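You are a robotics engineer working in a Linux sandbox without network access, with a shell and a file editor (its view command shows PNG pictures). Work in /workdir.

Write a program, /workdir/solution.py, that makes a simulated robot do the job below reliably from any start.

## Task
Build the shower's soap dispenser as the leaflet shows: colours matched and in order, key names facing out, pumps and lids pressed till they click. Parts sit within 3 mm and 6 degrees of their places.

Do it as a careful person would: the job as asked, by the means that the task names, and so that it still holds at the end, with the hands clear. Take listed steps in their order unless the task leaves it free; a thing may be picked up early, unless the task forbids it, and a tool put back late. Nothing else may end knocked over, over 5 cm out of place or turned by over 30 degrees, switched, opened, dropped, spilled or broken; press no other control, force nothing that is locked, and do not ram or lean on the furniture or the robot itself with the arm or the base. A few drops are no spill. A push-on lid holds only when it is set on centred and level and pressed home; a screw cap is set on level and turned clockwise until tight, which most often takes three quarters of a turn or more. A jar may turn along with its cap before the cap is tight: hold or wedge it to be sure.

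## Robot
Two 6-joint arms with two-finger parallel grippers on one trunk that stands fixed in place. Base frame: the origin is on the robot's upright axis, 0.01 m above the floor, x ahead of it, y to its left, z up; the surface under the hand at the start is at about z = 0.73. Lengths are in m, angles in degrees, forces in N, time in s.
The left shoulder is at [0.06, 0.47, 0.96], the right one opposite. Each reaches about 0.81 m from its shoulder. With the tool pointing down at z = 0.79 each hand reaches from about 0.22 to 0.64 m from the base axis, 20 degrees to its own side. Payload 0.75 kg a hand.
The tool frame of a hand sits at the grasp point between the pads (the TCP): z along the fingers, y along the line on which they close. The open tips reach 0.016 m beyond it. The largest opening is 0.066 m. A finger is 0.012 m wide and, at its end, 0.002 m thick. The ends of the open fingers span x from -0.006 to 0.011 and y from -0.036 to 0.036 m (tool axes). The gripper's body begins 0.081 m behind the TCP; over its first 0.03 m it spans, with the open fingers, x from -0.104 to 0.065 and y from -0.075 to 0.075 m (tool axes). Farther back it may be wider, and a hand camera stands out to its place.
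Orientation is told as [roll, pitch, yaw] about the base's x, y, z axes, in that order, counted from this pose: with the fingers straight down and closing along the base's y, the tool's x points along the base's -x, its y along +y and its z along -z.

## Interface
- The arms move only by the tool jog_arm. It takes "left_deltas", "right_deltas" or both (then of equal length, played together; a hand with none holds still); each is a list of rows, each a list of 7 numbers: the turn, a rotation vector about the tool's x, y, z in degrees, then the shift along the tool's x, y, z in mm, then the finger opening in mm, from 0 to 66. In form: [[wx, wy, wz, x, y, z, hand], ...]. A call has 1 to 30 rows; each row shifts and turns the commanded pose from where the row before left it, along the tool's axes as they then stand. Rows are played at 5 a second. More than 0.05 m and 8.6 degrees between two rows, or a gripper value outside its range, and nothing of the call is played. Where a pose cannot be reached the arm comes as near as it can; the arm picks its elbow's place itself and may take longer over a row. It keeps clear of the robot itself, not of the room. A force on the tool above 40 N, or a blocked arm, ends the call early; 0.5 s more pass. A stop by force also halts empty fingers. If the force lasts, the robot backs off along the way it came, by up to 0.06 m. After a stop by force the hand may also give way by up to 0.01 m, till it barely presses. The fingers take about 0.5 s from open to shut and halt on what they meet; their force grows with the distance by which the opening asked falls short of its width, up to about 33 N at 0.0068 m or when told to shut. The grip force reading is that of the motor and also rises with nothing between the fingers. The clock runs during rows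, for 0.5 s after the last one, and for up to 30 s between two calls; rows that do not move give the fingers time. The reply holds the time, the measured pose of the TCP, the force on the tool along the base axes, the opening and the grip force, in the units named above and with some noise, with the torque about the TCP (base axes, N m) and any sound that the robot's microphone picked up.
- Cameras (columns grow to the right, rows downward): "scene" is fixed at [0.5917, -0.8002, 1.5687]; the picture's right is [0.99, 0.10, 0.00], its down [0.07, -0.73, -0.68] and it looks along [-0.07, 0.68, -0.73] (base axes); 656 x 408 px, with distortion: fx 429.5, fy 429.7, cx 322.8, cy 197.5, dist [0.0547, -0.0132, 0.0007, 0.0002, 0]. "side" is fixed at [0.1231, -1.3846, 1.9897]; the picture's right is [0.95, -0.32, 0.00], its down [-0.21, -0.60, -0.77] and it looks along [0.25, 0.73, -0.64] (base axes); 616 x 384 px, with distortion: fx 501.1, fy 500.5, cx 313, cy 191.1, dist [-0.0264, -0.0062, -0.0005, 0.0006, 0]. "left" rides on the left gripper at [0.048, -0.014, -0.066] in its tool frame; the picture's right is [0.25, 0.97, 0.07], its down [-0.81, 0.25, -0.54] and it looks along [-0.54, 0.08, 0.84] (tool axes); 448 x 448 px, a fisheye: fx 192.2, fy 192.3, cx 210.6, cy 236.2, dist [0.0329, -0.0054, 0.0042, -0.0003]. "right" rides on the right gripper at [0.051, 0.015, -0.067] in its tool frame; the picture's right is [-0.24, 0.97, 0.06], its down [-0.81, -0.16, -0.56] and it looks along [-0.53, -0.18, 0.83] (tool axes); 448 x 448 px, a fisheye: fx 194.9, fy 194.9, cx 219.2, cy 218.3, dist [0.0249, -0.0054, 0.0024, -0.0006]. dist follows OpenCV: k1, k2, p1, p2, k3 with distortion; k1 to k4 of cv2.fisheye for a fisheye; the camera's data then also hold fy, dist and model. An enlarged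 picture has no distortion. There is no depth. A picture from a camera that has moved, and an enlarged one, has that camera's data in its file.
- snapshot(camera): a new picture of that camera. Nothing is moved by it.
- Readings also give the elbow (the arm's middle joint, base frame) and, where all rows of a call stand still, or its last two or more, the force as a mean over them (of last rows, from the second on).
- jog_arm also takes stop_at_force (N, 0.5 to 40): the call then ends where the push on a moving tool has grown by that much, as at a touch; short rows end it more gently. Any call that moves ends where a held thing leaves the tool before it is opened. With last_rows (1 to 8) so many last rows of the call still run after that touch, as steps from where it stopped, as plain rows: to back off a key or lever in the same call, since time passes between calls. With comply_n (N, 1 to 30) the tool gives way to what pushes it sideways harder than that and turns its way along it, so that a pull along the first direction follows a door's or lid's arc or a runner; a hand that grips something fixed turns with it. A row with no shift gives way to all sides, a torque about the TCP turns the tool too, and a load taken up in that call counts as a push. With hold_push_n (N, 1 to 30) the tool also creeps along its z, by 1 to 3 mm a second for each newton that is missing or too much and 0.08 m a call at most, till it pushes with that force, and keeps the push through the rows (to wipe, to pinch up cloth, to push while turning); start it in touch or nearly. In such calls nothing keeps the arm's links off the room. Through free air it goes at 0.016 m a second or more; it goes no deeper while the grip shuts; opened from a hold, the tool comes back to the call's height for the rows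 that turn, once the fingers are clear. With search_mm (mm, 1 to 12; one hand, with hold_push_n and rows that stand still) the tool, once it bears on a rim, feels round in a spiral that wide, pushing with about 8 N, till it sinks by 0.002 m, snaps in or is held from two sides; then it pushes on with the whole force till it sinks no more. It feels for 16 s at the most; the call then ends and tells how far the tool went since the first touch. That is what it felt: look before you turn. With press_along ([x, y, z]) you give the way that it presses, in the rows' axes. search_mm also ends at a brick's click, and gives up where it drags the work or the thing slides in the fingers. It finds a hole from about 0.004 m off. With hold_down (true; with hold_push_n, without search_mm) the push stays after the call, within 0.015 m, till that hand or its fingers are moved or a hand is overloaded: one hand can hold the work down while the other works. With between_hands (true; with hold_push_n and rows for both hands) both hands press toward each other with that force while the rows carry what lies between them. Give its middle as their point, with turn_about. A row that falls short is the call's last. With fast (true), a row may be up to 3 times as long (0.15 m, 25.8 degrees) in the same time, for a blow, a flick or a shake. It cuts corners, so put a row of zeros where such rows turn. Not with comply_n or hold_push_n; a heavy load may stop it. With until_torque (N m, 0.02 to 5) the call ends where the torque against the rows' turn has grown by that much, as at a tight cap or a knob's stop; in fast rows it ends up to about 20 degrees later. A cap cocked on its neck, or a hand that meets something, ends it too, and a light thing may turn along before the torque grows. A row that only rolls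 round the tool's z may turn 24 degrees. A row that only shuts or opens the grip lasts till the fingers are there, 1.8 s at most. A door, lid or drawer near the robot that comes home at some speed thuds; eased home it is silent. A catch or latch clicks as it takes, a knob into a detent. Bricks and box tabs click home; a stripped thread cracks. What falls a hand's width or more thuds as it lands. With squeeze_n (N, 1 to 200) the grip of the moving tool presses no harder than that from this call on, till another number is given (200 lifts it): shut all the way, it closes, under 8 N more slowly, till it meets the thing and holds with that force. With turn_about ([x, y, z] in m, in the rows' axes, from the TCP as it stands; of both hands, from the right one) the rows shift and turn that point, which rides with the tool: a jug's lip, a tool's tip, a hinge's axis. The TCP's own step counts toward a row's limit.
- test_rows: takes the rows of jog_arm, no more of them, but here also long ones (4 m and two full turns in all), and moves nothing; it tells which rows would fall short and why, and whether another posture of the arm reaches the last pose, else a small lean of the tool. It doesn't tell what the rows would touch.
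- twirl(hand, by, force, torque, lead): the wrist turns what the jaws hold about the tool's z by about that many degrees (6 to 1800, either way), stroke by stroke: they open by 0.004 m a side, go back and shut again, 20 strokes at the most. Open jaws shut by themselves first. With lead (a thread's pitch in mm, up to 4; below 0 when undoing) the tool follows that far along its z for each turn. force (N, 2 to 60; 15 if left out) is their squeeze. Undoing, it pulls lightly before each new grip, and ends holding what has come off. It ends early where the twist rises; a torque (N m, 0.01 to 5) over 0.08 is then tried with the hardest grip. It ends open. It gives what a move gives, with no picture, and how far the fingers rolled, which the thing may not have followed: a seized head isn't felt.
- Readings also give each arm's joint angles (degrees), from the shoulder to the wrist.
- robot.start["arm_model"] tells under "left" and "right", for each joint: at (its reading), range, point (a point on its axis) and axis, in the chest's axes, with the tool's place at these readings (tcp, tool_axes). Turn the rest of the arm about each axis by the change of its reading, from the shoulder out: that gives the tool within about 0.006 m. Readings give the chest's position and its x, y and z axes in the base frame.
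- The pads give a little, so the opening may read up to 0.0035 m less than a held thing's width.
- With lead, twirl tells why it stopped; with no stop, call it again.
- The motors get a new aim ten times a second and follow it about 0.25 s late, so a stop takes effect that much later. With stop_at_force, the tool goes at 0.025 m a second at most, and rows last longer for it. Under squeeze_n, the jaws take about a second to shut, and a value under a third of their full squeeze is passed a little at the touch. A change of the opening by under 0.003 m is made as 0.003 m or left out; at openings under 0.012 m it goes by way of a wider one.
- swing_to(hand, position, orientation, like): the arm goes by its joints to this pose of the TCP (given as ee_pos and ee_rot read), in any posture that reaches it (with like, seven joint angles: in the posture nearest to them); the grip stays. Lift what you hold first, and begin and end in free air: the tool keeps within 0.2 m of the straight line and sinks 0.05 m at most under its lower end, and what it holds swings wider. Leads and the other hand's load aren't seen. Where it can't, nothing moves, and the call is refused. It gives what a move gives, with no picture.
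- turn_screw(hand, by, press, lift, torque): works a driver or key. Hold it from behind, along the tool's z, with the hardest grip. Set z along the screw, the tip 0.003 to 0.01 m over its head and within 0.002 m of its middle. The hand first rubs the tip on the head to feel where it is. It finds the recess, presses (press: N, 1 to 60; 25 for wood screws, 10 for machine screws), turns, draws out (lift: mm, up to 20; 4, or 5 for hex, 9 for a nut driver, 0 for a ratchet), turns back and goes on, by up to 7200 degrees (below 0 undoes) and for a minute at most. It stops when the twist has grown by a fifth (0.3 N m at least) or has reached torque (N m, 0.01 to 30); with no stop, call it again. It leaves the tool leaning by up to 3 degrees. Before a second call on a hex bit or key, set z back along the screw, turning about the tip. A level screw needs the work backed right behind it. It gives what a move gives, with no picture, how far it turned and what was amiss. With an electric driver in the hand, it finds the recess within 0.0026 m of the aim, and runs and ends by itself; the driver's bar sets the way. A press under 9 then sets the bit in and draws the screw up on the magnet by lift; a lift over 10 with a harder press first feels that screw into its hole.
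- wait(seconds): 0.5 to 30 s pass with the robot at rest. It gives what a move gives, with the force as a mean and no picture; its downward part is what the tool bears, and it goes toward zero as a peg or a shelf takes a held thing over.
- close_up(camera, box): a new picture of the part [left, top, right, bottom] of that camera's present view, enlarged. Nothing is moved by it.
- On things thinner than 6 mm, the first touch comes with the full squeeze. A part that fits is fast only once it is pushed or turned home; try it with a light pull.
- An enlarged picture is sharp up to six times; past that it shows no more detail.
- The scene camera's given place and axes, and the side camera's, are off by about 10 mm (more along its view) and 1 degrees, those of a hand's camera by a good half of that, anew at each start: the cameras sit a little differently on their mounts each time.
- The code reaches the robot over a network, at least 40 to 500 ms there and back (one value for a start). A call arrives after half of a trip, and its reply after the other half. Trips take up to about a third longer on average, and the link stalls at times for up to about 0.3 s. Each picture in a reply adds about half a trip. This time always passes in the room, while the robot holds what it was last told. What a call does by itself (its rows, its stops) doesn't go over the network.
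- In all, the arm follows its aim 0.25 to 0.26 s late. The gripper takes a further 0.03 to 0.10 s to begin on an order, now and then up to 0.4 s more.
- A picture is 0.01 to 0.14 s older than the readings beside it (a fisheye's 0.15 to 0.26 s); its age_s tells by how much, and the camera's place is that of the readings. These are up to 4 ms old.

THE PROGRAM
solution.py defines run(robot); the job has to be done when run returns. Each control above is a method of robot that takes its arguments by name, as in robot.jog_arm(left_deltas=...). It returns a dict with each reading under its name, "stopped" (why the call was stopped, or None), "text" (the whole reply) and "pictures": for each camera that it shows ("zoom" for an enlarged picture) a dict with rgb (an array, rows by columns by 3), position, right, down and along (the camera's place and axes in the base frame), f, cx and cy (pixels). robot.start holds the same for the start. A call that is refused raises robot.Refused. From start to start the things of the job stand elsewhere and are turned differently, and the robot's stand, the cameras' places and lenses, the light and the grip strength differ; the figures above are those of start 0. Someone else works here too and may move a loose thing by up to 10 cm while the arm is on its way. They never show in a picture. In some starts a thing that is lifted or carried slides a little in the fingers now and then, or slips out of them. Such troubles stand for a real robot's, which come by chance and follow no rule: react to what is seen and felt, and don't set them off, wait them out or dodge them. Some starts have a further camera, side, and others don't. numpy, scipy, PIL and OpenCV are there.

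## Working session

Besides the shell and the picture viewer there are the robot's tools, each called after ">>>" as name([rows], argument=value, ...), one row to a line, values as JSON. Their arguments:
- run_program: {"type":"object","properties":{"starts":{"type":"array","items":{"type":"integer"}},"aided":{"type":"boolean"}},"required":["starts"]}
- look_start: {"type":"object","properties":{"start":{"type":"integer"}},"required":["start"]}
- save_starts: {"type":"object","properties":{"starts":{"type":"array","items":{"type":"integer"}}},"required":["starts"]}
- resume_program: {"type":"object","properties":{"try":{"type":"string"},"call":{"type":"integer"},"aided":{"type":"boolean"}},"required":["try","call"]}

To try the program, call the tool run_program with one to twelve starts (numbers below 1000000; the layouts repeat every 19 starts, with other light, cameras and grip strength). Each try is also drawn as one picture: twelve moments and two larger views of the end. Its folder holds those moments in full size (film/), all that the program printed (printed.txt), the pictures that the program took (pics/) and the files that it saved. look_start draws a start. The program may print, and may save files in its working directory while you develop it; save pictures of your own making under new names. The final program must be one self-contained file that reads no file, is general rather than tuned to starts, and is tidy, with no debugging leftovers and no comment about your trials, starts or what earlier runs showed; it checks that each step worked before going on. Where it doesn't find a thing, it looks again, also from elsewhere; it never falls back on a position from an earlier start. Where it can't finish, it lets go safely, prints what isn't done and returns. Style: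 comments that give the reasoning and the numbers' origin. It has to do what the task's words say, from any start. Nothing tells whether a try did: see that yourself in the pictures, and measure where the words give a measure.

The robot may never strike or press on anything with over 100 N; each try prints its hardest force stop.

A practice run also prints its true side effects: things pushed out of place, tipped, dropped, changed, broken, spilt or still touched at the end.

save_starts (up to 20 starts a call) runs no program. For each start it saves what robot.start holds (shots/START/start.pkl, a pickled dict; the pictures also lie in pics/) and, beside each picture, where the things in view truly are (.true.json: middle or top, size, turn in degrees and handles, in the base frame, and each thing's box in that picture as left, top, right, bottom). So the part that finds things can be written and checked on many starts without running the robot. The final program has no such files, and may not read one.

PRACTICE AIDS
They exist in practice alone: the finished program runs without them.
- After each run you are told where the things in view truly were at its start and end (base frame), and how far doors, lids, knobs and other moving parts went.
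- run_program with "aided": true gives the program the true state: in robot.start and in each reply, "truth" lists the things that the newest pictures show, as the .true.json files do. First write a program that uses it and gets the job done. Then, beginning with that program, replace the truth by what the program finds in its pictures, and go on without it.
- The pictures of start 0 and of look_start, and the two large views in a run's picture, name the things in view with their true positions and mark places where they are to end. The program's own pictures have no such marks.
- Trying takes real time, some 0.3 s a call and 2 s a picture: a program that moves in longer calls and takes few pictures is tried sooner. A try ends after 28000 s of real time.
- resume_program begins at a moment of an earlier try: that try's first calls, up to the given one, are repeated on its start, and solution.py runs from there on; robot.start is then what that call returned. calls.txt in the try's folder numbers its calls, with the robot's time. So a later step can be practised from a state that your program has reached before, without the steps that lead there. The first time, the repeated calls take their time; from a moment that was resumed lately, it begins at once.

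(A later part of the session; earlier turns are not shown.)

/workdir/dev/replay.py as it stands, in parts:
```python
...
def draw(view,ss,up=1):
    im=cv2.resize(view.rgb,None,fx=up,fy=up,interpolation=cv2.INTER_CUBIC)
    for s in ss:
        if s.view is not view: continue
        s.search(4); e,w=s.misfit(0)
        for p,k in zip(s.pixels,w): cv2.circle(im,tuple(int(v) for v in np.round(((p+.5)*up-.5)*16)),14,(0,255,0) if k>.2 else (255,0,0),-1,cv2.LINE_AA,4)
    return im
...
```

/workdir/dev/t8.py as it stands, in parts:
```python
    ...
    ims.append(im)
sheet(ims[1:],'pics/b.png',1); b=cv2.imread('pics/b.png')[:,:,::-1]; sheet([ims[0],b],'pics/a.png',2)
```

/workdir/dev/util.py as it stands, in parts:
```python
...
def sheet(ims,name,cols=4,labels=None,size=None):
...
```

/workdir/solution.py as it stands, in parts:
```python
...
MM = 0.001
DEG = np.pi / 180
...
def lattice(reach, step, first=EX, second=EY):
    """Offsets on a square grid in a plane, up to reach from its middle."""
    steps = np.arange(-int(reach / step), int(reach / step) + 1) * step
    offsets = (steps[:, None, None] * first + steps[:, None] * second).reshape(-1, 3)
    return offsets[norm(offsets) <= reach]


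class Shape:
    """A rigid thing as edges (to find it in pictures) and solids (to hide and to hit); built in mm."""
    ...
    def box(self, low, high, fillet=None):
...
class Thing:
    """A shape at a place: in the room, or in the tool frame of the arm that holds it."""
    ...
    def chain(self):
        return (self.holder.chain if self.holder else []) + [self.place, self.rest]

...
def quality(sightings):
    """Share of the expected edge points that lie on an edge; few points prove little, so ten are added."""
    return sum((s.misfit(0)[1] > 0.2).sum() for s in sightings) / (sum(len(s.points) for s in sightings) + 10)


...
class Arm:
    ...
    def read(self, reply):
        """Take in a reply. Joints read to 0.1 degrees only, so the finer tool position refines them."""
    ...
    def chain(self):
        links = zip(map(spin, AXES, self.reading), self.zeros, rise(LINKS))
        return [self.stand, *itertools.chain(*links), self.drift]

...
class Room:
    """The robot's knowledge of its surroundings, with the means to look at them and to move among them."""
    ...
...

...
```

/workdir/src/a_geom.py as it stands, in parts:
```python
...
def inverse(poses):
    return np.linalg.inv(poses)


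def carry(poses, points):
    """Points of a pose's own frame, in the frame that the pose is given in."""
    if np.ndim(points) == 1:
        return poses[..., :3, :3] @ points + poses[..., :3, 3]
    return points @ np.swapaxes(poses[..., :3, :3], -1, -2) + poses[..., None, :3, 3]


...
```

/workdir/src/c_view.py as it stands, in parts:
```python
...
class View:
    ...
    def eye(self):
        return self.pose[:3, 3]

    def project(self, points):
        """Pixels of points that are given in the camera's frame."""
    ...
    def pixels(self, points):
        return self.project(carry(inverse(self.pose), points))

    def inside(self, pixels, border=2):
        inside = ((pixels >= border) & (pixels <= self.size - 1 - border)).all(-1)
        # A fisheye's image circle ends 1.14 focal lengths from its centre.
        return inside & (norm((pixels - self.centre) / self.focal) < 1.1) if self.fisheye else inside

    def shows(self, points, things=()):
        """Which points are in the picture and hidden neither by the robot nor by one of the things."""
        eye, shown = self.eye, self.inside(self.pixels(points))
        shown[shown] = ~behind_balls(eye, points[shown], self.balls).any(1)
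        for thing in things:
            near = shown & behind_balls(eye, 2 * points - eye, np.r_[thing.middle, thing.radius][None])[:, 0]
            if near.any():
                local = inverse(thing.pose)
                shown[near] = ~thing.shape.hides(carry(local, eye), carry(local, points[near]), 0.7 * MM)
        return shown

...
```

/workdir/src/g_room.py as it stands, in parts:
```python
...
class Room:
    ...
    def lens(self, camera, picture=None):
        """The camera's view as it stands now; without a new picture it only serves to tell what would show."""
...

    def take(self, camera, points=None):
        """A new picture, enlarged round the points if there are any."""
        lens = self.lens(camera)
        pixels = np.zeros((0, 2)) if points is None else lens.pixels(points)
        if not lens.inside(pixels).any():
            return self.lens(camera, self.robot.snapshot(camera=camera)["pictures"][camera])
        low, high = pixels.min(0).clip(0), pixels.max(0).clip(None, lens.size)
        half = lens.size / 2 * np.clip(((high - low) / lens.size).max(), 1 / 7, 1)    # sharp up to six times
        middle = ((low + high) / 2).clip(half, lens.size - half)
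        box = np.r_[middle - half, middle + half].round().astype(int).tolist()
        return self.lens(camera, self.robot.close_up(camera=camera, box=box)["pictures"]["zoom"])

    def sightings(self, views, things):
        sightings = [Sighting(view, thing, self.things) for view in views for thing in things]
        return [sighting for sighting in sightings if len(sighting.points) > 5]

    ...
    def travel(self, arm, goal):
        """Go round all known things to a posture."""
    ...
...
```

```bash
                arm.trim = np.zeros(6)
                arm.forget_drift()
                return arm.follow(rows)
        raise Trouble(f"no free way for the {arm.side} arm")

    def park(self, arm):
        """Draw the arm up out of the other's way, to where its camera overlooks the table."""
        inward = -np.sign(arm.shoulder[1, 3])
        goal = np.array([25 * inward, -5, 88, 0, 72, 0]) * DEG
        if abs(arm.joints - goal).max() > 8 * DEG:
            self.travel(arm, goal)

    def viewpoints(self, arm, target, nearest, farthest):
        """Free postures in which the arm's camera sees the target past the fingers."""
        count = 1500
        slant = spin(EZ, self.random.uniform(0, 2 * np.pi, count)) @ spin(EY, self.random.uniform(120, 180, count) * DEG)
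        roll = spin(EZ, self.random.uniform(0, 2 * np.pi, count))
        back = rise(-self.random.uniform(nearest, farthest, count))
        postures = arm.solve(shift(target) @ slant @ roll @ back @ shift(-arm.mount.pose[:3, 3]))
        postures = postures[(joint_margin(postures) > 8) & (abs(postures[:, [3, 5]]).max(1) < 110 * DEG)]
        return postures[self.gaps(arm, postures) > 0.03] if len(postures) else postures
E
cat > src/h_calib.py <<'E'


# ---------------------------------------------------------------- calibration on the dispenser's base

def lock_on(room, view, degrees):
    """Turn a view whose direction is off by up to so many degrees until the base fits it; returns how well."""
    base, step = room.base, 4 * MM
    ray = base.middle - view.eye
    across = unit(np.cross(ray, view.pose[:3, 1]))
    offsets = lattice(norm(ray) * degrees * DEG + 15 * MM, step, across, np.cross(unit(ray), across))
    poses = [shift(base.middle + depth * unit(ray)) @ spin(unit(ray), roll * DEG) @ shift(-base.middle) @ base.pose
             for roll in np.arange(-degrees, degrees + 1, 2) for depth in np.array([-2, 0, 2]) * degrees * MM]
    seen = sweep([view], base.shape, poses, offsets, step)[0][1]
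    loose = Unknown(inverse(view.pose) @ base.pose @ inverse(seen) @ view.pose, degrees, 4 * degrees)
    view.chain = view.chain + [loose]
    sightings = room.sightings([view], [base])
    fit(sightings, [loose], (6, 4, 2.5, 0))
    view.chain[-1] = Unknown(np.eye(4), 0.02, 0.1)
    view.chain[-1].move(np.r_[difference(np.eye(4), loose.pose), 0])
    return quality(sightings)


def find_base(room):
    """Look for the base with each camera in turn. It faces the robot, give or take 40 degrees."""
    shape = base_shape()
    spots = lattice(0.5, 0.1) + [0.5, 0, room.table]
    for camera in [*room.fixed, *room.arms]:
        view = room.take(camera)
        shown = spots[(abs(spots[:, 0] - 0.5) < 0.25) & view.shows(spots + DECK * MM * EZ)]
        poses = (shift(shown)[:, None] @ spin(EZ, np.arange(-130, -49, 4) * DEG)).reshape(-1, 4, 4)
        for _, pose in sweep([view], shape, poses, lattice(0.072, 4 * MM), 4 * MM)[:3]:
            base = Thing(shape, pose)
            close = room.take(camera, base.corners(0.06))
            poses = pose @ spin(EZ, np.arange(-6, 7, 1.5) * DEG)
            base.believe(sweep([close], shape, poses, lattice(0.09, 3 * MM), 3 * MM)[0][1], 4, 20, 0.03)
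            sighting = Sighting(close, base)
            fit([sighting], [base.place], (6, 4, 2.5, 0))
            print("base", camera, round(quality([sighting]), 2), round(sighting.share, 2), base.pose[:3, 3].round(3))  #DEV
            if quality([sighting]) > 0.6 and sighting.share > 0.6:
                upright = shift(base.pose[:3, 3]) @ spin(EZ, np.arctan2(base.pose[1, 0], base.pose[0, 0]))
                base.believe(upright, (0, 0, 5), 30, 0.03, about=upright)
                return base
    return None


def calibrate(room):
    """Find the errors of both arms and all cameras, and the base's pose and scale, from views of the base."""
    base, sightings, wide = room.base, [], []

    def add(camera, degrees):
        view = room.take(camera, base.corners(0.005 * degrees))
        match = lock_on(room, view, degrees)
        print("lock", camera, round(match, 2), (view.chain[-1].offset[:6] / np.repeat([DEG, MM], 3)).round(1))  #DEV
        if match < 0.55:
            return False
        sightings.extend(room.sightings([view], [base]))
        fit(sightings, unknowns(sightings), (3, 0))
        return True

    for camera in room.fixed:
        add(camera, 4)
    for side, arm in room.arms.items():
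        postures, visited, good = room.viewpoints(arm, carry(base.pose, 0.06 * EZ), 0.24, 0.4), [], 0
        while good < 7:
            if len(visited) > 12 or not len(postures):
                raise Trouble(f"the {side} hand's camera does not make out the base")
            # Begin with the most ordinary posture, then go on to the one least like those so far.
            novelty = cdist(postures, visited).min(1) if good else -cdist(postures, postures).mean(1)
            visited.append(postures[novelty.argmax()])
            postures = np.delete(postures, novelty.argmax(), axis=0)
            room.travel(arm, visited[-1])
            good += add(side, 8 if good < 3 else 4)
            wide.append(room.take(side))
        room.park(arm)
    return sightings, wide


def unknowns(sightings):
    return [link for s in sightings for link in s.chain + s.view.chain if isinstance(link, Unknown)]
E
cat > dev/wrap.py <<'E'


# ---- dev wrapper
import pickle as _pk, time as _tm, traceback as _tb
np.set_printoptions(suppress=True, linewidth=200)
class _Rec:
    def __init__(s, robot):
        s._r = robot; s.start = robot.start; s.Refused = robot.Refused; s._f = open('log.pkl', 'wb'); s._put('start', {}, robot.start); s.n = 0; s.wall = 0; s.truth = robot.start.get('truth'); s.clock = 0
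    def _put(s, name, kw, r):
        if isinstance(r, dict):
            r = dict(r); r['pictures'] = {c: dict(p, rgb=cv2.imencode('.png', np.ascontiguousarray(p['rgb']), [cv2.IMWRITE_PNG_COMPRESSION, 1])[1]) for c, p in r.get('pictures', {}).items()}
        _pk.dump((name, kw, r), s._f); s._f.flush()
    def __getattr__(s, name):
        def call(**kw):
            t = _tm.time(); s.n += 1
            try: r = getattr(s._r, name)(**kw)
            except s.Refused as e:
                s._put(name, kw, str(e)); print('REFUSED', name, e); raise
            s.wall += _tm.time() - t; s._put(name, kw, r); s.truth = r.get('truth') or s.truth; s.clock = r.get('clock', s.clock)
            return r
        return call
_run = run
def run(robot):
    r = _Rec(robot); t = _tm.time()
    try: _run(r)
    finally: print('calls', r.n, 'wall %.0f in calls %.0f cpu %.0f' % (_tm.time() - t, r.wall, _tm.process_time()))
E
cat > dev/x2.py <<'E'
def run(robot):
    room=Room(robot)
    for arm in room.arms.values(): room.park(arm)
    room.base=find_base(room)
    s,wide=calibrate(room)
    print('base',room.base.place.offset.round(4),room.base.pose[:3,3].round(4))
    for a in room.arms.values(): print((a.offsets/DEG).round(1),(a.stand.offset[:6]/np.repeat([DEG,MM],3)).round(1),(a.mount.offset[:6]/np.repeat([DEG,MM],3)).round(1))
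    for (side,arm),sg in zip(room.arms.items(),(-1,1)):
        for t in ((.4*sg,-.05,0),(.4*sg,.2,0)):
            P=room.viewpoints(arm,carry(room.base.pose,np.array(t)),.3,.45)
            if len(P): room.travel(arm,P[abs(P[:,[3,5]]).sum(1).argmin()]); room.take(side)
        room.park(arm)
    for c in [*room.arms,*room.fixed]: room.take(c)
E
cat > dev/replay.py <<'E'
"""replay a recorded run offline: from replay import *; robot=Replay(dir)"""
import pickle,cv2,numpy as np,glob,os,sys
from util import sheet,save
def records(d):
    f=open(d+'/log.pkl','rb')
    while True:
        try: yield pickle.load(f)
        except (EOFError,pickle.UnpicklingError): return
def thaw(r):
    if isinstance(r,dict): r=dict(r,pictures={c:dict(p,rgb=cv2.imdecode(p['rgb'],1)) for c,p in r['pictures'].items()})
    return r
class End(BaseException): pass
class Replay:
    class Refused(Exception): pass
    def __init__(s,d,stop=None):
        s.it=records(d); s.start=thaw(next(s.it)[2]); s.n=0; s.stop=stop; s.truth=s.start.get('truth'); s.clock=0
    def __getattr__(s,name):
        if name.startswith('__'): raise AttributeError(name)
        def call(**kw):
            if s.n==s.stop: raise End('stop')
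            try: n,k,r=next(s.it)
            except StopIteration: raise End('end of log')
            s.n+=1
            if n!=name or k.get('camera')!=kw.get('camera'): raise End(f'diverged at {s.n}: {name} {kw.get("camera")} vs {n} {k.get("camera")}')
            if isinstance(r,str): raise s.Refused(r)
            s.truth=r.get('truth') or s.truth; s.clock=r.get('clock',s.clock)
            return thaw(r)
        return call
def source(): return ''.join(open(f).read() for f in sorted(glob.glob('/workdir/src/*.py')))
def load_src(g,text=None):
    p='/tmp/src_%d.py'%os.getpid(); text=text or source(); open(p,'w').write(text); exec(compile(text,p,'exec'),g)
def draw(view,ss,up=1):
    im=cv2.resize(view.rgb,None,fx=up,fy=up,interpolation=cv2.INTER_CUBIC)
    for s in ss:
        if s.view is not view: continue
        s.search(4); e,w=s.misfit(0)
        for p,k in zip(s.pixels,w): cv2.circle(im,tuple(int(v) for v in np.round(((p+.5)*up-.5)*16)),14,(0,255,0) if k>.2 else (255,0,0),-1,cv2.LINE_AA,4)
    return im
np.set_printoptions(suppress=True,linewidth=200)
E
cat src/*.py dev/x2.py dev/wrap.py > solution.py; cat > dev/t9.py <<'E'
from replay import *
load_src(globals())
import time
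class R: pass
for st in (0,5):
    r=R(); r.start=pickle.load(open(f'shots/{st}/start.pkl','rb')); room=Room(r)
    for a in room.arms.values():
        g=np.array([25*-np.sign(a.shoulder[1,3]),-5,88,0,72,0])*DEG; t=time.time(); rows=room.route(a,g,.025); print(a.tool_at(g)[:3,3],rows and len(rows),time.time()-t,room.gaps(a,np.array([a.joints,g])))
        print(len(room.viewpoints(a,np.array([.5,0.2,.8]),.24,.4)))
    r.snapshot=lambda camera:r.start; r.close_up=lambda camera,box:dict(pictures=dict(zoom=r.start['pictures'][camera]))
    t=time.time(); find_base(room); print(time.time()-t)
E
python3 dev/t9.py
```

```text
[0.38221452 0.3197489  1.12022193] 24 0.00903010368347168 [0.04 0.04]
145
[ 0.38221452 -0.3197489   1.12022193] 22 0.008344650268554688 [0.04 0.04]
2
base scene 0.81 1.0 [0.506 0.011 0.741]
11.04056692123413
[0.38221452 0.3197489  1.12022193] 34 0.007318735122680664 [0.04 0.04]
163
[ 0.38221452 -0.3197489   1.12022193] 10 0.007191896438598633 [0.04 0.04]
0
base scene 0.34 0.66 [0.281 0.314 0.749]
base scene 0.38 0.71 [ 0.32  -0.361  0.739]
base scene 0.44 1.0 [ 0.775 -0.326  0.741]
base side 0.45 1.0 [ 0.77  -0.379  0.747]
base side 0.46 1.0 [ 0.763 -0.375  0.746]
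base side 0.45 1.0 [ 0.768 -0.381  0.744]
base left 0.64 0.6 [ 0.471 -0.099  0.737]
21.876680374145508
```

```bash
cd /workdir && python3 - <<'E'
s=open('src/h_calib.py').read()
s=s.replace("np.arange(-130, -49, 4)","np.arange(-130, -49, 5)").replace("lattice(0.072, 4 * MM), 4 * MM)[:3]","lattice(0.072, 6 * MM), 6 * MM)[:3]")
s=s.replace("""    base, sightings, wide = room.base, [], []
""","""    base, sightings, wide = room.base, [], []
    # No loose part stands higher than a tank, and the leaflet stands behind the base.
    unseen = Shape().box((-900, -260, 0), (900, 500, 110)).box((-900, 200, 0), (900, 500, 300))
    room.fences = [Thing(unseen.box((-160, -40, 0), (160, 40, 225)), base.pose)]
""").replace("0.24, 0.4), [], 0","0.22, 0.5), [], 0")
open('src/h_calib.py','w').write(s)
s=open('src/g_room.py').read()
s=s.replace("count = 1500","count = 4000").replace("uniform(120, 180, count)","uniform(115, 180, count)")
s=s.replace("< 110 * DEG)]\n","< 110 * DEG)][:300]\n")
open('src/g_room.py','w').write(s)
E
cat > dev/mk.sh <<'E'
#!/bin/bash
# mk.sh [extra run file]: dev build
cd /workdir; cat src/*.py $1 dev/wrap.py > solution.py; python3 -m pyflakes solution.py 2>/dev/null | grep -v redefinition; python3 -c "import ast;ast.parse(open('solution.py').read())"
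E
chmod +x dev/mk.sh; dev/mk.sh dev/x2.py
```

```text
(no output)
```

>>> run_program(starts=[0,8,10,11], aided=true)

```text
start 0: the program ran to its end; ended at 223 s after 83 calls; force stops 0; side effects: none; picture: runs/012_start0/film.png
truly, at the start (base frame, m): check valve middle [0.509, -0.376, 0.743], turned 137.0 degrees; green push key middle [0.731, -0.217, 0.749], turned -32.0 degrees; green soap tank middle [0.68, 0.129, 0.775], turned 11.0 degrees; filling strainer middle [0.661, -0.06, 0.749], turned -77.0 degrees; check valve middle [0.478, 0.133, 0.743], turned 5.0 degrees; orange push key middle [0.571, -0.405, 0.749], turned -166.0 degrees; orange soap tank middle [0.339, 0.461, 0.775], turned -77.0 degrees; filling strainer middle [0.518, 0.301, 0.749], turned 22.0 degrees; check valve middle [0.742, -0.31, 0.743], turned 40.0 degrees; purple push key middle [0.525, -0.251, 0.749], turned 19.0 degrees; purple soap tank middle [0.556, 0.178, 0.775], turned 2.0 degrees; filling strainer middle [0.748, -0.423, 0.749], turned -36.0 degrees; lock bar middle [0.452, -0.091, 0.737], turned -72.0 degrees; soap pump middle [0.457, 0.234, 0.749], turned -122.0 degrees; green tank lid middle [0.34, 0.127, 0.745], turned -88.0 degrees; soap pump middle [0.667, -0.138, 0.749], turned 157.0 degrees
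truly, at the end (base frame, m): check valve middle [0.509, -0.376, 0.743], turned 137.0 degrees; green push key middle [0.731, -0.217, 0.749], turned -32.0 degrees; green soap tank middle [0.68, 0.129, 0.775], turned 11.0 degrees; filling strainer middle [0.661, -0.06, 0.749], turned -77.0 degrees; check valve middle [0.478, 0.133, 0.743], turned 5.0 degrees; orange push key middle [0.571, -0.405, 0.749], turned -166.0 degrees; orange soap tank middle [0.339, 0.461, 0.775], turned -77.0 degrees; filling strainer middle [0.518, 0.301, 0.749], turned 22.0 degrees; check valve middle [0.742, -0.31, 0.743], turned 40.0 degrees; purple push key middle [0.525, -0.251, 0.749], turned 19.0 degrees; purple soap tank middle [0.556, 0.178, 0.775], turned 2.0 degrees; filling strainer middle [0.748, -0.423, 0.749], turned -36.0 degrees; lock bar middle [0.452, -0.091, 0.737], turned -72.0 degrees; soap pump middle [0.457, 0.234, 0.749], turned -122.0 degrees; green tank lid middle [0.34, 0.127, 0.745], turned -88.0 degrees; soap pump middle [0.667, -0.138, 0.749], turned 157.0 degrees
base scene 0.87 1.0 [0.507 0.011 0.74 ]
lock scene 0.87 [ 0.  -0.3  0.3  6.7  0.   4.2]
lock side 0.85 [ -0.2  -0.4  -0.7 -17.3 -11.  -33.4]
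lock left 0.72 [ 0.7 -2.3  1.7 -4.6 11.6 -6.8]
lock left 0.57 [  0.2   3.5  -4.1 -33.  -22.5   2.4]
lock left 0.74 [ -1.7   1.5   3.5 -14.8 -17.6 -10.8]
lock left 0.69 [ -1.8  -2.   -1.1  22.4 -14.5  -8.4]
lock left 0.8 [-0.2  0.3  0.1 -7.2 -0.9 -5.8]
lock left 0.82 [-0.  -0.1 -0.1  1.1  0.3 -1.9]
lock left 0.8 [-0.6 -0.4 -0.1  2.8 -7.1 -2.3]
lock right 0.75 [ 0.5 -0.9  1.5  3.5  8.6 10.3]
lock right 0.69 [-1.2  1.3  0.5  3.5 -3.7 -4.3]
lock right 0.74 [-0.3  0.1  0.2 -1.2  2.7  1.8]
lock right 0.68 [ 0.5  0.5 -0.3 -0.4  2.8  2.1]
lock right 0.75 [ 0.5  0.3 -0.3 -1.4  2.7  2.2]
lock right 0.79 [-0.6 -0.2 -0.8  4.5 -2.8 -3.6]
lock right 0.68 [-0.2 -0.3 -0.3  3.  -1.2 -0.9]
base [ 0.      0.     -0.0129  0.0233  0.0147 -0.0107 -0.01  ] [ 0.5269 -0.0076  0.7296]
[ 0.3  1.1 -0.5 -0.9 -0.8  3.9] [-0.2 -0.3  0.  -1.5 -0.2  1.3] [ 0.6 -0.6 -0.4  3.2 -5.6 -0.4]
[-0.3 -0.4 -0.8 -0.4  0.1  1. ] [ 0.1  1.2 -0.   0.1  2.1  0.4] [-0.1  0.   0.   2.2  2.   3.8]
calls 83 wall 168 in calls 153 cpu 13

start 8: the program ran to its end; ended at 236 s after 84 calls; force stops 0; side effects: none; picture: runs/012_start8/film.png
truly, at the start (base frame, m): check valve middle [0.501, 0.177, 0.755], turned 99.0 degrees; green push key middle [0.572, -0.269, 0.762], turned 65.0 degrees; green soap tank middle [0.677, 0.023, 0.789], turned 98.0 degrees; filling strainer middle [0.623, -0.165, 0.761], turned -169.0 degrees; check valve middle [0.423, -0.089, 0.755], turned 77.0 degrees; orange push key middle [0.412, -0.279, 0.762], turned -61.0 degrees; orange soap tank middle [0.558, 0.48, 0.789], turned -177.0 degrees; filling strainer middle [0.379, 0.357, 0.761], turned -163.0 degrees; check valve middle [0.519, -0.368, 0.755], turned 75.0 degrees; purple push key middle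 [0.663, 0.182, 0.762], turned -86.0 degrees; purple soap tank middle [0.599, 0.294, 0.789], turned -174.0 degrees; filling strainer middle [0.692, -0.207, 0.761], turned 90.0 degrees; lock bar middle [0.376, 0.157, 0.749], turned -85.0 degrees; soap pump middle [0.679, -0.077, 0.762], turned -19.0 degrees; green tank lid middle [0.501, 0.433, 0.757], turned 148.0 degrees; soap pump middle [0.532, -0.542, 0.762], turned -168.0 degrees
truly, at the end (base frame, m): check valve middle [0.501, 0.177, 0.755], turned 99.0 degrees; green push key middle [0.572, -0.269, 0.762], turned 65.0 degrees; green soap tank middle [0.677, 0.023, 0.789], turned 98.0 degrees; filling strainer middle [0.623, -0.165, 0.761], turned -169.0 degrees; check valve middle [0.423, -0.089, 0.755], turned 77.0 degrees; orange push key middle [0.412, -0.279, 0.762], turned -61.0 degrees; orange soap tank middle [0.558, 0.48, 0.789], turned -177.0 degrees; filling strainer middle [0.379, 0.357, 0.761], turned -163.0 degrees; check valve middle [0.519, -0.368, 0.755], turned 75.0 degrees; purple push key middle [0.663, 0.182, 0.762], turned -86.0 degrees; purple soap tank middle [0.599, 0.294, 0.789], turned -174.0 degrees; filling strainer middle [0.692, -0.207, 0.761], turned 90.0 degrees; lock bar middle [0.376, 0.157, 0.749], turned -85.0 degrees; soap pump middle [0.679, -0.077, 0.762], turned -19.0 degrees; green tank lid middle [0.501, 0.433, 0.757], turned 148.0 degrees; soap pump middle [0.532, -0.542, 0.762], turned -168.0 degrees
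base scene 0.8 1.0 [ 0.532 -0.034  0.747]
lock scene 0.83 [ 0.7  0.3 -0.5 -7.6 13.1 29.9]
lock side 0.83 [ 0.3 -0.1  0.7 -4.9 14.7 23.1]
lock left 0.77 [ 0.9  0.1 -1.4 -4.2 33.4 22. ]
lock left 0.68 [-0.8 -1.7 -2.1 -2.2 25.5 14.5]
lock left 0.74 [-0.7  1.8  0.5  7.3 -1.6 -6.1]
lock left 0.73 [-0.9 -1.4 -0.7 11.7 -4.1 -9.8]
lock left 0.76 [-0.2  0.1  0.2 -4.  -1.   1. ]
lock left 0.73 [-0.9 -0.5 -0.1  3.5 -5.7 -0. ]
lock left 0.74 [-0.3  0.3  0.2 -2.6 -1.9 -1.7]
lock right 0.69 [ 0.9  0.2  3.4 -6.3  0.4 -5. ]
lock right 0.74 [ 0.8 -0.8  0.4  9.5  3.7  1.6]
lock right 0.64 [-0.2 -1.4 -2.6  6.  -0.  -4.9]
lock right 0.71 [ 0.2  0.5  0.4 -4.3 -0.2  1.8]
lock right 0.74 [-0.   0.7  0.9 -7.2  0.1 -1.2]
lock right 0.72 [-0.3  0.1  0.3 -0.8 -0.8 -2.3]
lock right 0.8 [ 0.3  0.2  0.2 -2.4  1.7  1.7]
base [ 0.      0.      0.0007 -0.0265  0.0081 -0.0052  0.041 ] [ 0.5426 -0.0087  0.7418]
[ 0.4 -0.2 -0.3 -0.7 -0.2  0.6] [-0.   0.7  0.   0.5 -1.6  1. ] [-0.7  0.2  0.1  8.9  2.8  5.2]
[-1.4 -0.3 -0.2  3.6  0.5 -1.1] [ 0.3  0.8 -0.2 -0.7 -0.3  1.8] [ 0.2 -0.5 -0.3 -0.9  1.7 -1.5]
calls 84 wall 174 in calls 160 cpu 13

start 10: the program ran to its end; ended at 232 s after 81 calls; force stops 0; side effects: none; picture: runs/012_start10/film.png
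truly, at the start (base frame, m): check valve middle [0.579, 0.067, 0.748], turned -127.0 degrees; green push key middle [0.689, 0.678, 0.754], turned -6.0 degrees; green soap tank middle [0.631, 0.348, 0.781], turned -104.0 degrees; filling strainer middle [0.641, 0.262, 0.754], turned -105.0 degrees; check valve middle [0.417, 0.045, 0.748], turned 90.0 degrees; orange push key middle [0.436, 0.39, 0.754], turned -122.0 degrees; orange soap tank middle [0.425, 0.701, 0.781], turned 13.0 degrees; filling strainer middle [0.352, 0.431, 0.754], turned -33.0 degrees; check valve middle [0.305, 0.041, 0.748], turned -17.0 degrees; purple push key middle [0.568, 0.687, 0.754], turned 15.0 degrees; purple soap tank middle [0.53, 0.52, 0.781], turned -12.0 degrees; filling strainer middle [0.482, 0.016, 0.754], turned -36.0 degrees; lock bar middle [0.352, 0.246, 0.742], turned -96.0 degrees; soap pump middle [0.468, -0.091, 0.754], turned -57.0 degrees; green tank lid middle [0.448, 0.53, 0.75], turned 76.0 degrees; soap pump middle [0.612, 0.129, 0.754], turned -103.0 degrees
truly, at the end (base frame, m): check valve middle [0.579, 0.067, 0.748], turned -127.0 degrees; green push key middle [0.689, 0.678, 0.754], turned -6.0 degrees; green soap tank middle [0.631, 0.348, 0.781], turned -104.0 degrees; filling strainer middle [0.641, 0.262, 0.754], turned -105.0 degrees; check valve middle [0.417, 0.045, 0.748], turned 90.0 degrees; orange push key middle [0.436, 0.39, 0.754], turned -122.0 degrees; orange soap tank middle [0.425, 0.701, 0.781], turned 13.0 degrees; filling strainer middle [0.352, 0.431, 0.754], turned -33.0 degrees; check valve middle [0.305, 0.041, 0.748], turned -17.0 degrees; purple push key middle [0.568, 0.687, 0.754], turned 15.0 degrees; purple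 soap tank middle [0.53, 0.52, 0.781], turned -12.0 degrees; filling strainer middle [0.482, 0.016, 0.754], turned -36.0 degrees; lock bar middle [0.352, 0.246, 0.742], turned -96.0 degrees; soap pump middle [0.468, -0.091, 0.754], turned -57.0 degrees; green tank lid middle [0.448, 0.53, 0.75], turned 76.0 degrees; soap pump middle [0.612, 0.129, 0.754], turned -103.0 degrees
base scene 0.87 1.0 [0.486 0.22  0.74 ]
lock scene 0.84 [-0.2  0.3 -0.3 -6.7 -3.6 -0.5]
lock side 0.83 [ 0.6  0.6  0.5 -9.   8.4 -2.2]
lock left 0.83 [ -0.5   1.9   0.4   1.8  13.6 -16.6]
lock left 0.74 [  1.5   2.   -1.2  11.1  -6.4 -13.1]
lock left 0.69 [ -0.2   0.6   1.4 -15.1  -0.9  11.3]
lock left 0.81 [  1.7   1.4   1.7 -13.9  11.   -0.8]
lock left 0.63 [ -1.3  -1.2  -0.6  11.7 -12.2  -1.6]
lock left 0.73 [-1.6 -1.1 -0.2  8.1 -9.7 -3.6]
lock left 0.85 [-0.   0.6  0.4 -5.7 -1.7  0.9]
lock right 0.73 [  1.3   0.7  -1.3  -3.    0.7 -10.5]
lock right 0.69 [ 0.6  0.2  0.7  6.4 -3.8 -0.3]
lock right 0.72 [ 0.2 -2.7 -1.4  4.4  1.7 -6.9]
lock right 0.82 [ 0.3 -0.3  0.2 -0.6  3.5 -0.2]
lock right 0.6 [-0.4  0.   0.5 -2.6 -3.2 -1.2]
lock right 0.74 [ 0.  -0.2  0.   1.6  0.1  3.7]
lock right 0.68 [-0.1  0.5  0.6 -6.6 -0.3 -2.2]
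base [ 0.      0.      0.0065 -0.0033 -0.0048 -0.0023 -0.0088] [0.4818 0.2238 0.7372]
[-0.8 -0.1 -0.1  2.1  0.3 -1.9] [ 0.1  0.  -0.1 -0.1 -1.2 -0.6] [ -0.2   0.3   0.1   4.    5.3 -11.7]
[-0.2  0.4  0.2 -0.3  1.1 -1.1] [ 0.1 -0.2 -0.   0.1  0.7  2.8] [-0.   0.3  0.2 -1.1  1.2 -7.5]
calls 81 wall 170 in calls 157 cpu 11

start 11: the program ran to its end; ended at 245 s after 82 calls; force stops 0; side effects: none; picture: runs/012_start11/film.png
truly, at the start (base frame, m): check valve middle [0.473, -0.017, 0.753], turned 161.0 degrees; green push key middle [0.47, 0.687, 0.759], turned -66.0 degrees; green soap tank middle [0.632, 0.697, 0.786], turned -68.0 degrees; filling strainer middle [0.344, 0.202, 0.759], turned 113.0 degrees; check valve middle [0.384, 0.077, 0.753], turned 89.0 degrees; orange push key middle [0.522, 0.465, 0.759], turned -150.0 degrees; orange soap tank middle [0.252, 0.672, 0.786], turned 151.0 degrees; filling strainer middle [0.36, -0.272, 0.759], turned 48.0 degrees; check valve middle [0.29, -0.163, 0.753], turned 86.0 degrees; purple push key middle [0.62, 0.057, 0.759], turned -150.0 degrees; purple soap tank middle [0.638, 0.452, 0.786], turned 48.0 degrees; filling strainer middle [0.45, 0.548, 0.759], turned -117.0 degrees; lock bar middle [0.6, 0.27, 0.747], turned 104.0 degrees; soap pump middle [0.35, 0.116, 0.759], turned 33.0 degrees; green tank lid middle [0.349, 0.46, 0.755], turned 87.0 degrees; soap pump middle [0.589, 0.612, 0.759], turned -55.0 degrees
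truly, at the end (base frame, m): check valve middle [0.473, -0.017, 0.753], turned 161.0 degrees; green push key middle [0.47, 0.687, 0.759], turned -66.0 degrees; green soap tank middle [0.632, 0.697, 0.786], turned -68.0 degrees; filling strainer middle [0.344, 0.202, 0.759], turned 113.0 degrees; check valve middle [0.384, 0.077, 0.753], turned 89.0 degrees; orange push key middle [0.522, 0.465, 0.759], turned -150.0 degrees; orange soap tank middle [0.252, 0.672, 0.786], turned 151.0 degrees; filling strainer middle [0.36, -0.272, 0.759], turned 48.0 degrees; check valve middle [0.29, -0.163, 0.753], turned 86.0 degrees; purple push key middle [0.62, 0.057, 0.759], turned -150.0 degrees; purple soap tank middle [0.638, 0.452, 0.786], turned 48.0 degrees; filling strainer middle [0.45, 0.548, 0.759], turned -117.0 degrees; lock bar middle [0.6, 0.27, 0.747], turned 104.0 degrees; soap pump middle [0.35, 0.116, 0.759], turned 33.0 degrees; green tank lid middle [0.349, 0.46, 0.755], turned 87.0 degrees; soap pump middle [0.589, 0.612, 0.759], turned -55.0 degrees
base scene 0.8 1.0 [0.473 0.253 0.743]
lock scene 0.82 [ 0.9 -0.9  0.9 18.9 14.   6.6]
lock side 0.91 [ -0.4  -0.5  -0.1  -2.7 -19.4  -0.3]
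lock left 0.79 [ 0.4 -0.6 -0.4 -8.5 -1.5  8.3]
lock left 0.67 [ 0.3 -0.   1.3 -1.5 -2.4  6.4]
lock left 0.77 [ -0.3   1.6   0.4 -13.    4.9   1.1]
lock left 0.65 [ 0.5  0.7 -0.1 -2.8 -0.4 -0.3]
lock left 0.7 [-0.7  0.  -0.1  0.3 -3.8 -0.6]
lock left 0.69 [-0.   0.3  0.3 -1.9 -0.3  0.5]
lock left 0.85 [ 0.5 -0.6 -0.6  5.2  3.5 -0.3]
lock right 0.73 [-0.2  2.  -4.3 -1.  -0.2 -2.3]
lock right 0.77 [-1.3  0.1  0.3 -4.6 -1.   6.8]
lock right 0.73 [-0.4  0.9  0.7 -2.3  3.6 -1.8]
lock right 0.72 [ 0.8 -3.9 -2.2 34.3 11.3 -2. ]
lock right 0.71 [ 0.6  0.1 -0.   0.6  5.1  3.3]
lock right 0.71 [ 0.2 -0.6  0.1  2.6  0.4  1.5]
lock right 0.76 [ 0.2  0.2  0.1 -1.2  1.5 -0.3]
base [ 0.      0.     -0.0047 -0.0082 -0.0195 -0.003   0.011 ] [0.4531 0.2604 0.7399]
[ 0.1  0.   0.  -1.2  0.3  0.1] [ 0.1 -0.2  0.   0.5 -0.5 -0.9] [-0.4  0.2  0.3 -5.4 -2.3  6.8]
[ 0.8  0.5 -0.  -3.5  0.8 -1. ] [ 0.  -0.1  0.1 -0.2  0.1  1.2] [-0.3  0.7  0.6 -2.7  1.2  0. ]
calls 82 wall 181 in calls 166 cpu 13
```

```bash
cd /workdir && cp solution.py dev/sol012.py && cat > dev/t10.py <<'E'
from replay import *
load_src(globals())
r=Replay('runs/012_start'+sys.argv[1]); room=Room(r)
for arm in room.arms.values(): room.park(arm)
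room.base=find_base(room); ss,wide=calibrate(room)
for s in ss: print(round(quality([s]),2),[(l.offset[:6]/np.repeat([DEG,MM],3)).round(2) for l in s.view.chain[-3:-2]])
sheet([draw(s.view,ss) for s in ss[2:14]],'pics/a.png',4)
E
python3 dev/t10.py 0 | grep -v ^lock
```

```text
base scene 0.87 1.0 [0.507 0.011 0.74 ]
0.87 [array([-0.11,  0.18,  0.87, 13.92, 20.  ,  8.13])]
0.81 [array([-0.34,  0.05, -0.22, -2.75,  0.24, -9.88])]
0.72 [array([ 0.  ,  0.04, -0.04, -0.26,  0.22,  0.06])]
0.68 [array([-0.01,  0.02,  0.09,  0.2 ,  0.41,  0.48])]
0.74 [array([-0.06,  0.06, -0.02,  0.18, -0.07, -0.2 ])]
0.69 [array([ 0.08, -0.06, -0.03,  0.17, -0.13,  0.85])]
0.81 [array([-0.01,  0.05,  0.03, -0.02, -0.23, -0.86])]
0.82 [array([-0.  , -0.01, -0.05, -0.39, -0.16, -0.46])]
0.8 [array([ 0.08, -0.07,  0.02,  0.28, -0.  ,  0.21])]
0.74 [array([ 0.01,  0.09,  0.17, -0.35,  0.05, -0.13])]
0.74 [array([ 0.01, -0.05,  0.02,  0.01, -0.1 ,  0.3 ])]
0.75 [array([ 0.01,  0.02, -0.02,  0.14, -0.14,  0.1 ])]
0.7 [array([ 0.01, -0.06, -0.  , -0.24, -0.22,  0.13])]
0.75 [array([-0.07,  0.  , -0.12,  0.2 ,  0.03,  0.03])]
0.77 [array([ 0.02,  0.03, -0.05,  0.12,  0.21, -0.42])]
0.7 [array([ 0.01, -0.03, -0.  , -0.  ,  0.21,  0.06])]
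```

View /workdir/pics/a.png

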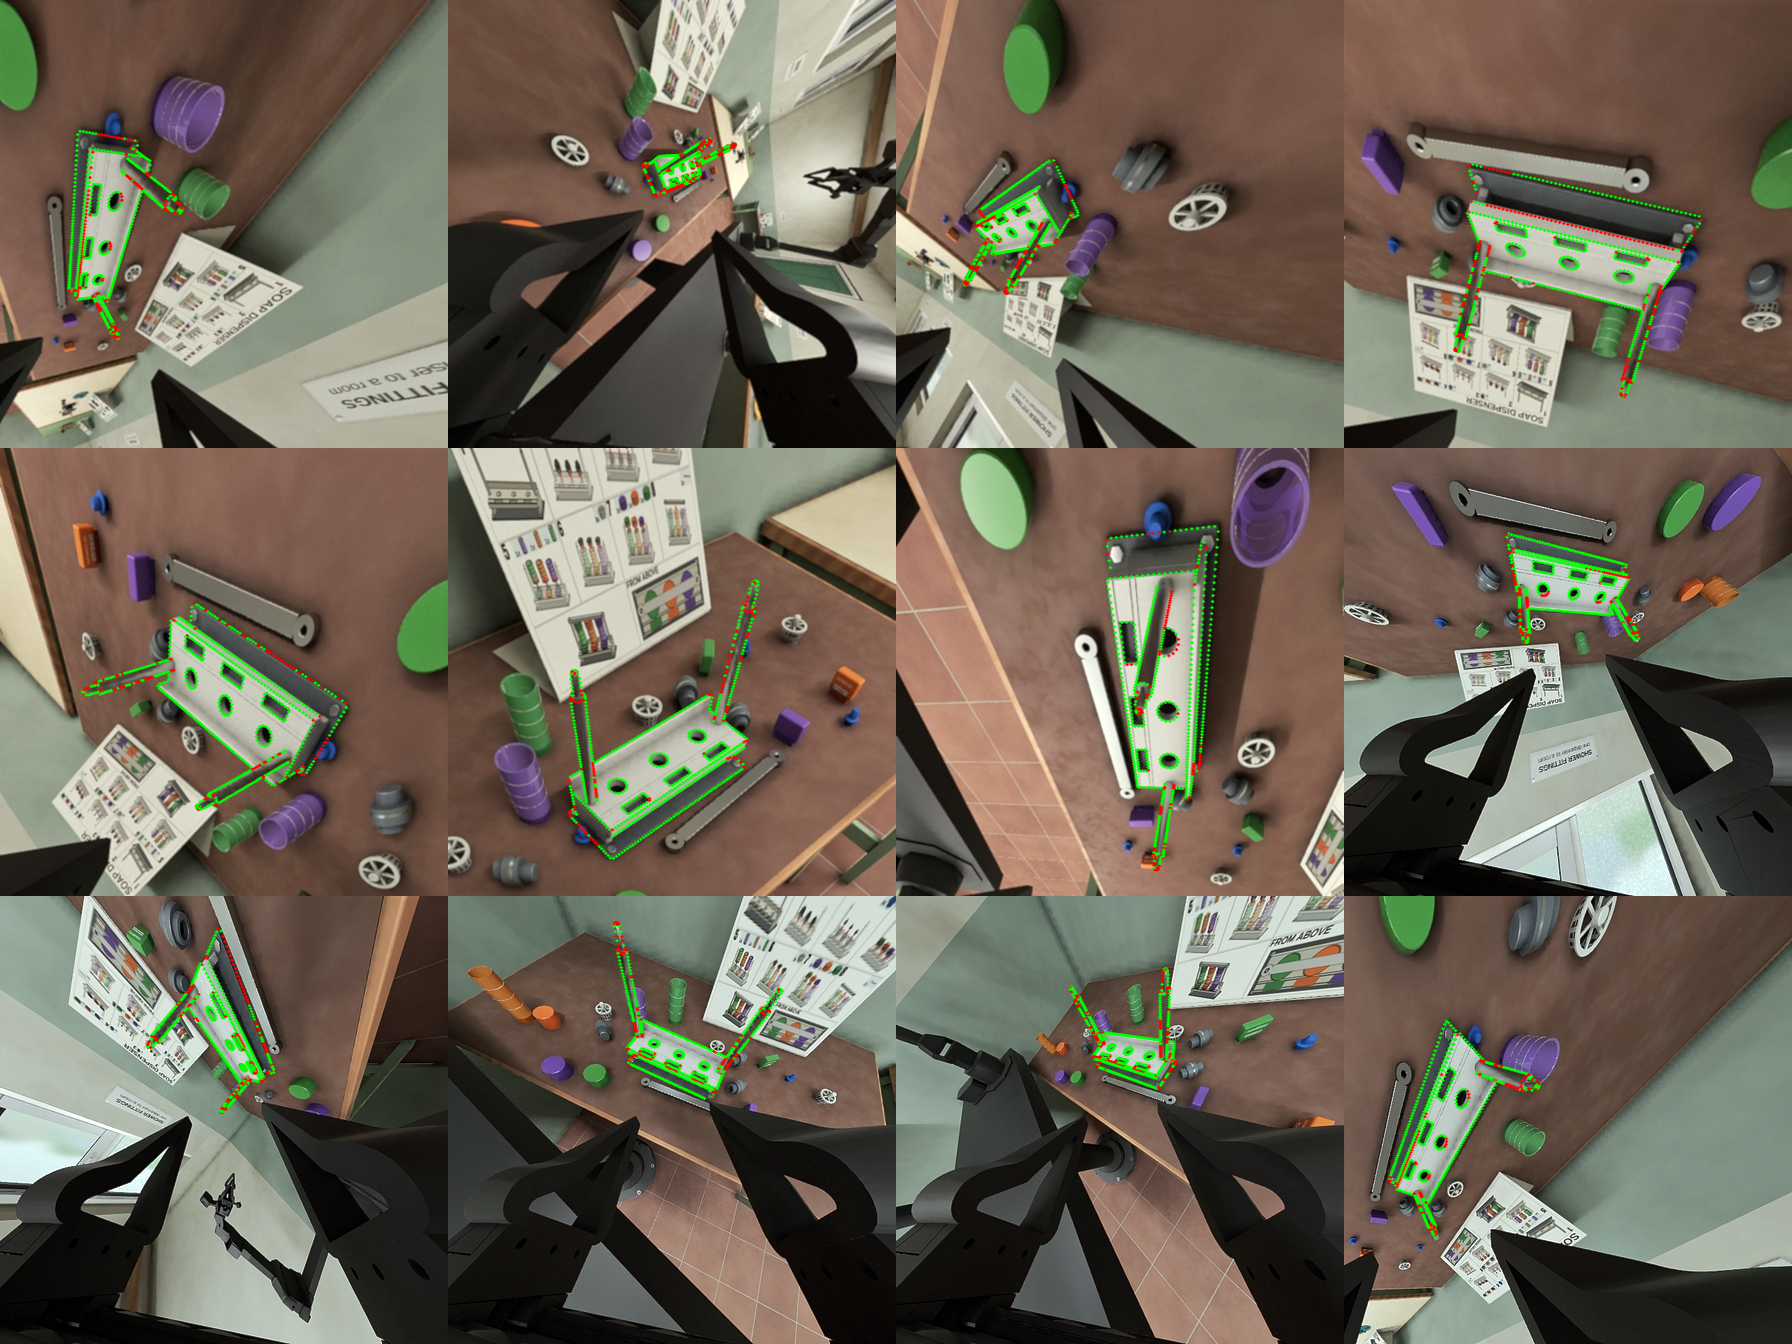

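```bash
cd /workdir && python3 - <<'E'
s=open('src/g_room.py').read()
a=s.index('    def take('); b=s.index('    def sightings(')
s=s[:a]+'''    def take(self, camera, points=None):
        """A new picture, enlarged round those of the points that lie in it."""
        box = points is not None and self.lens(camera).box_round(points)
        if box:
            return self.lens(camera, self.robot.close_up(camera=camera, box=box)["pictures"]["zoom"])
        return self.lens(camera, self.robot.snapshot(camera=camera)["pictures"][camera])

'''+s[b:]
open('src/g_room.py','w').write(s)
s=open('src/c_view.py').read()
s=s.replace('''    def shows(self''','''    def box_round(self, points):
        """The box whose enlargement just holds the points, at seven times at most; None if none is in view."""
        points = carry(inverse(self.pose), points[self.inside(self.pixels(points))])
        if not len(points):
            return None
        flat = points[:, :2] / points[:, 2:]
        low, high, whole = flat.min(0), flat.max(0), self.size / self.focal
        half = whole / 2 * max(*(high - low) / whole, 1 / 7)
        # The enlargement is the undistorted rectangle round the box's corners.
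        corners = self.project(np.c_[(low + high) / 2 + half * [[-1, -1], [1, -1], [-1, 1], [1, 1]], np.ones(4)])
        low, high = np.sort(corners, axis=0)[1:3]
        low = low.clip(0, self.size - 24)
        return np.r_[low, high.clip(low + 24, self.size)].round().astype(int).tolist()

    def shows(self''')
s=s.replace('''.T))))

''','''.T))))

    def hull(self, margin):
        """Points that lie a margin round it."""
        points = np.vstack([self.shape.points, self.shape.fillets[:, :3]])[::2]
        return carry(self.pose, (points[:, None] + margin * np.r_[np.eye(3), -np.eye(3)]).reshape(-1, 3))

''')
open('src/c_view.py','w').write(s)
s=open('src/h_calib.py').read()
s=s.replace("base.corners(0.06)","base.hull(0.07)").replace("base.corners(0.005 * degrees)","base.hull(0.006 * degrees)")
open('src/h_calib.py','w').write(s)
E
cat > dev/t11.py <<'E'
from replay import *
load_src(globals())
import contextlib,io
def survey_views(d):
    r=Replay(d); room=Room(r)
    with contextlib.redirect_stdout(io.StringIO()):
        for arm in room.arms.values(): room.park(arm)
        room.base=find_base(room); ss,wide=calibrate(room)
    for (side,arm),sg in zip(room.arms.items(),(-1,1)):
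        for t in ((.4*sg,-.05,0),(.4*sg,.2,0)):
            P=room.viewpoints(arm,carry(room.base.pose,np.array(t)),.3,.45)
            if len(P): room.travel(arm,P[abs(P[:,[3,5]]).sum(1).argmin()]); wide.append(room.take(side))
        room.park(arm)
    for c in [*room.arms,*room.fixed]: wide.append(room.take(c))
    return room,ss,wide
if __name__=='__main__':
    ims=[]
    for st in (8,10,11):
        room,ss,w=survey_views(f'runs/012_start{st}'); ims+=[w[i].rgb for i in (0,14,17,18)]
    sheet(ims,'pics/a.png',4)
E
python3 dev/t11.py
```

```text
(no output)
```

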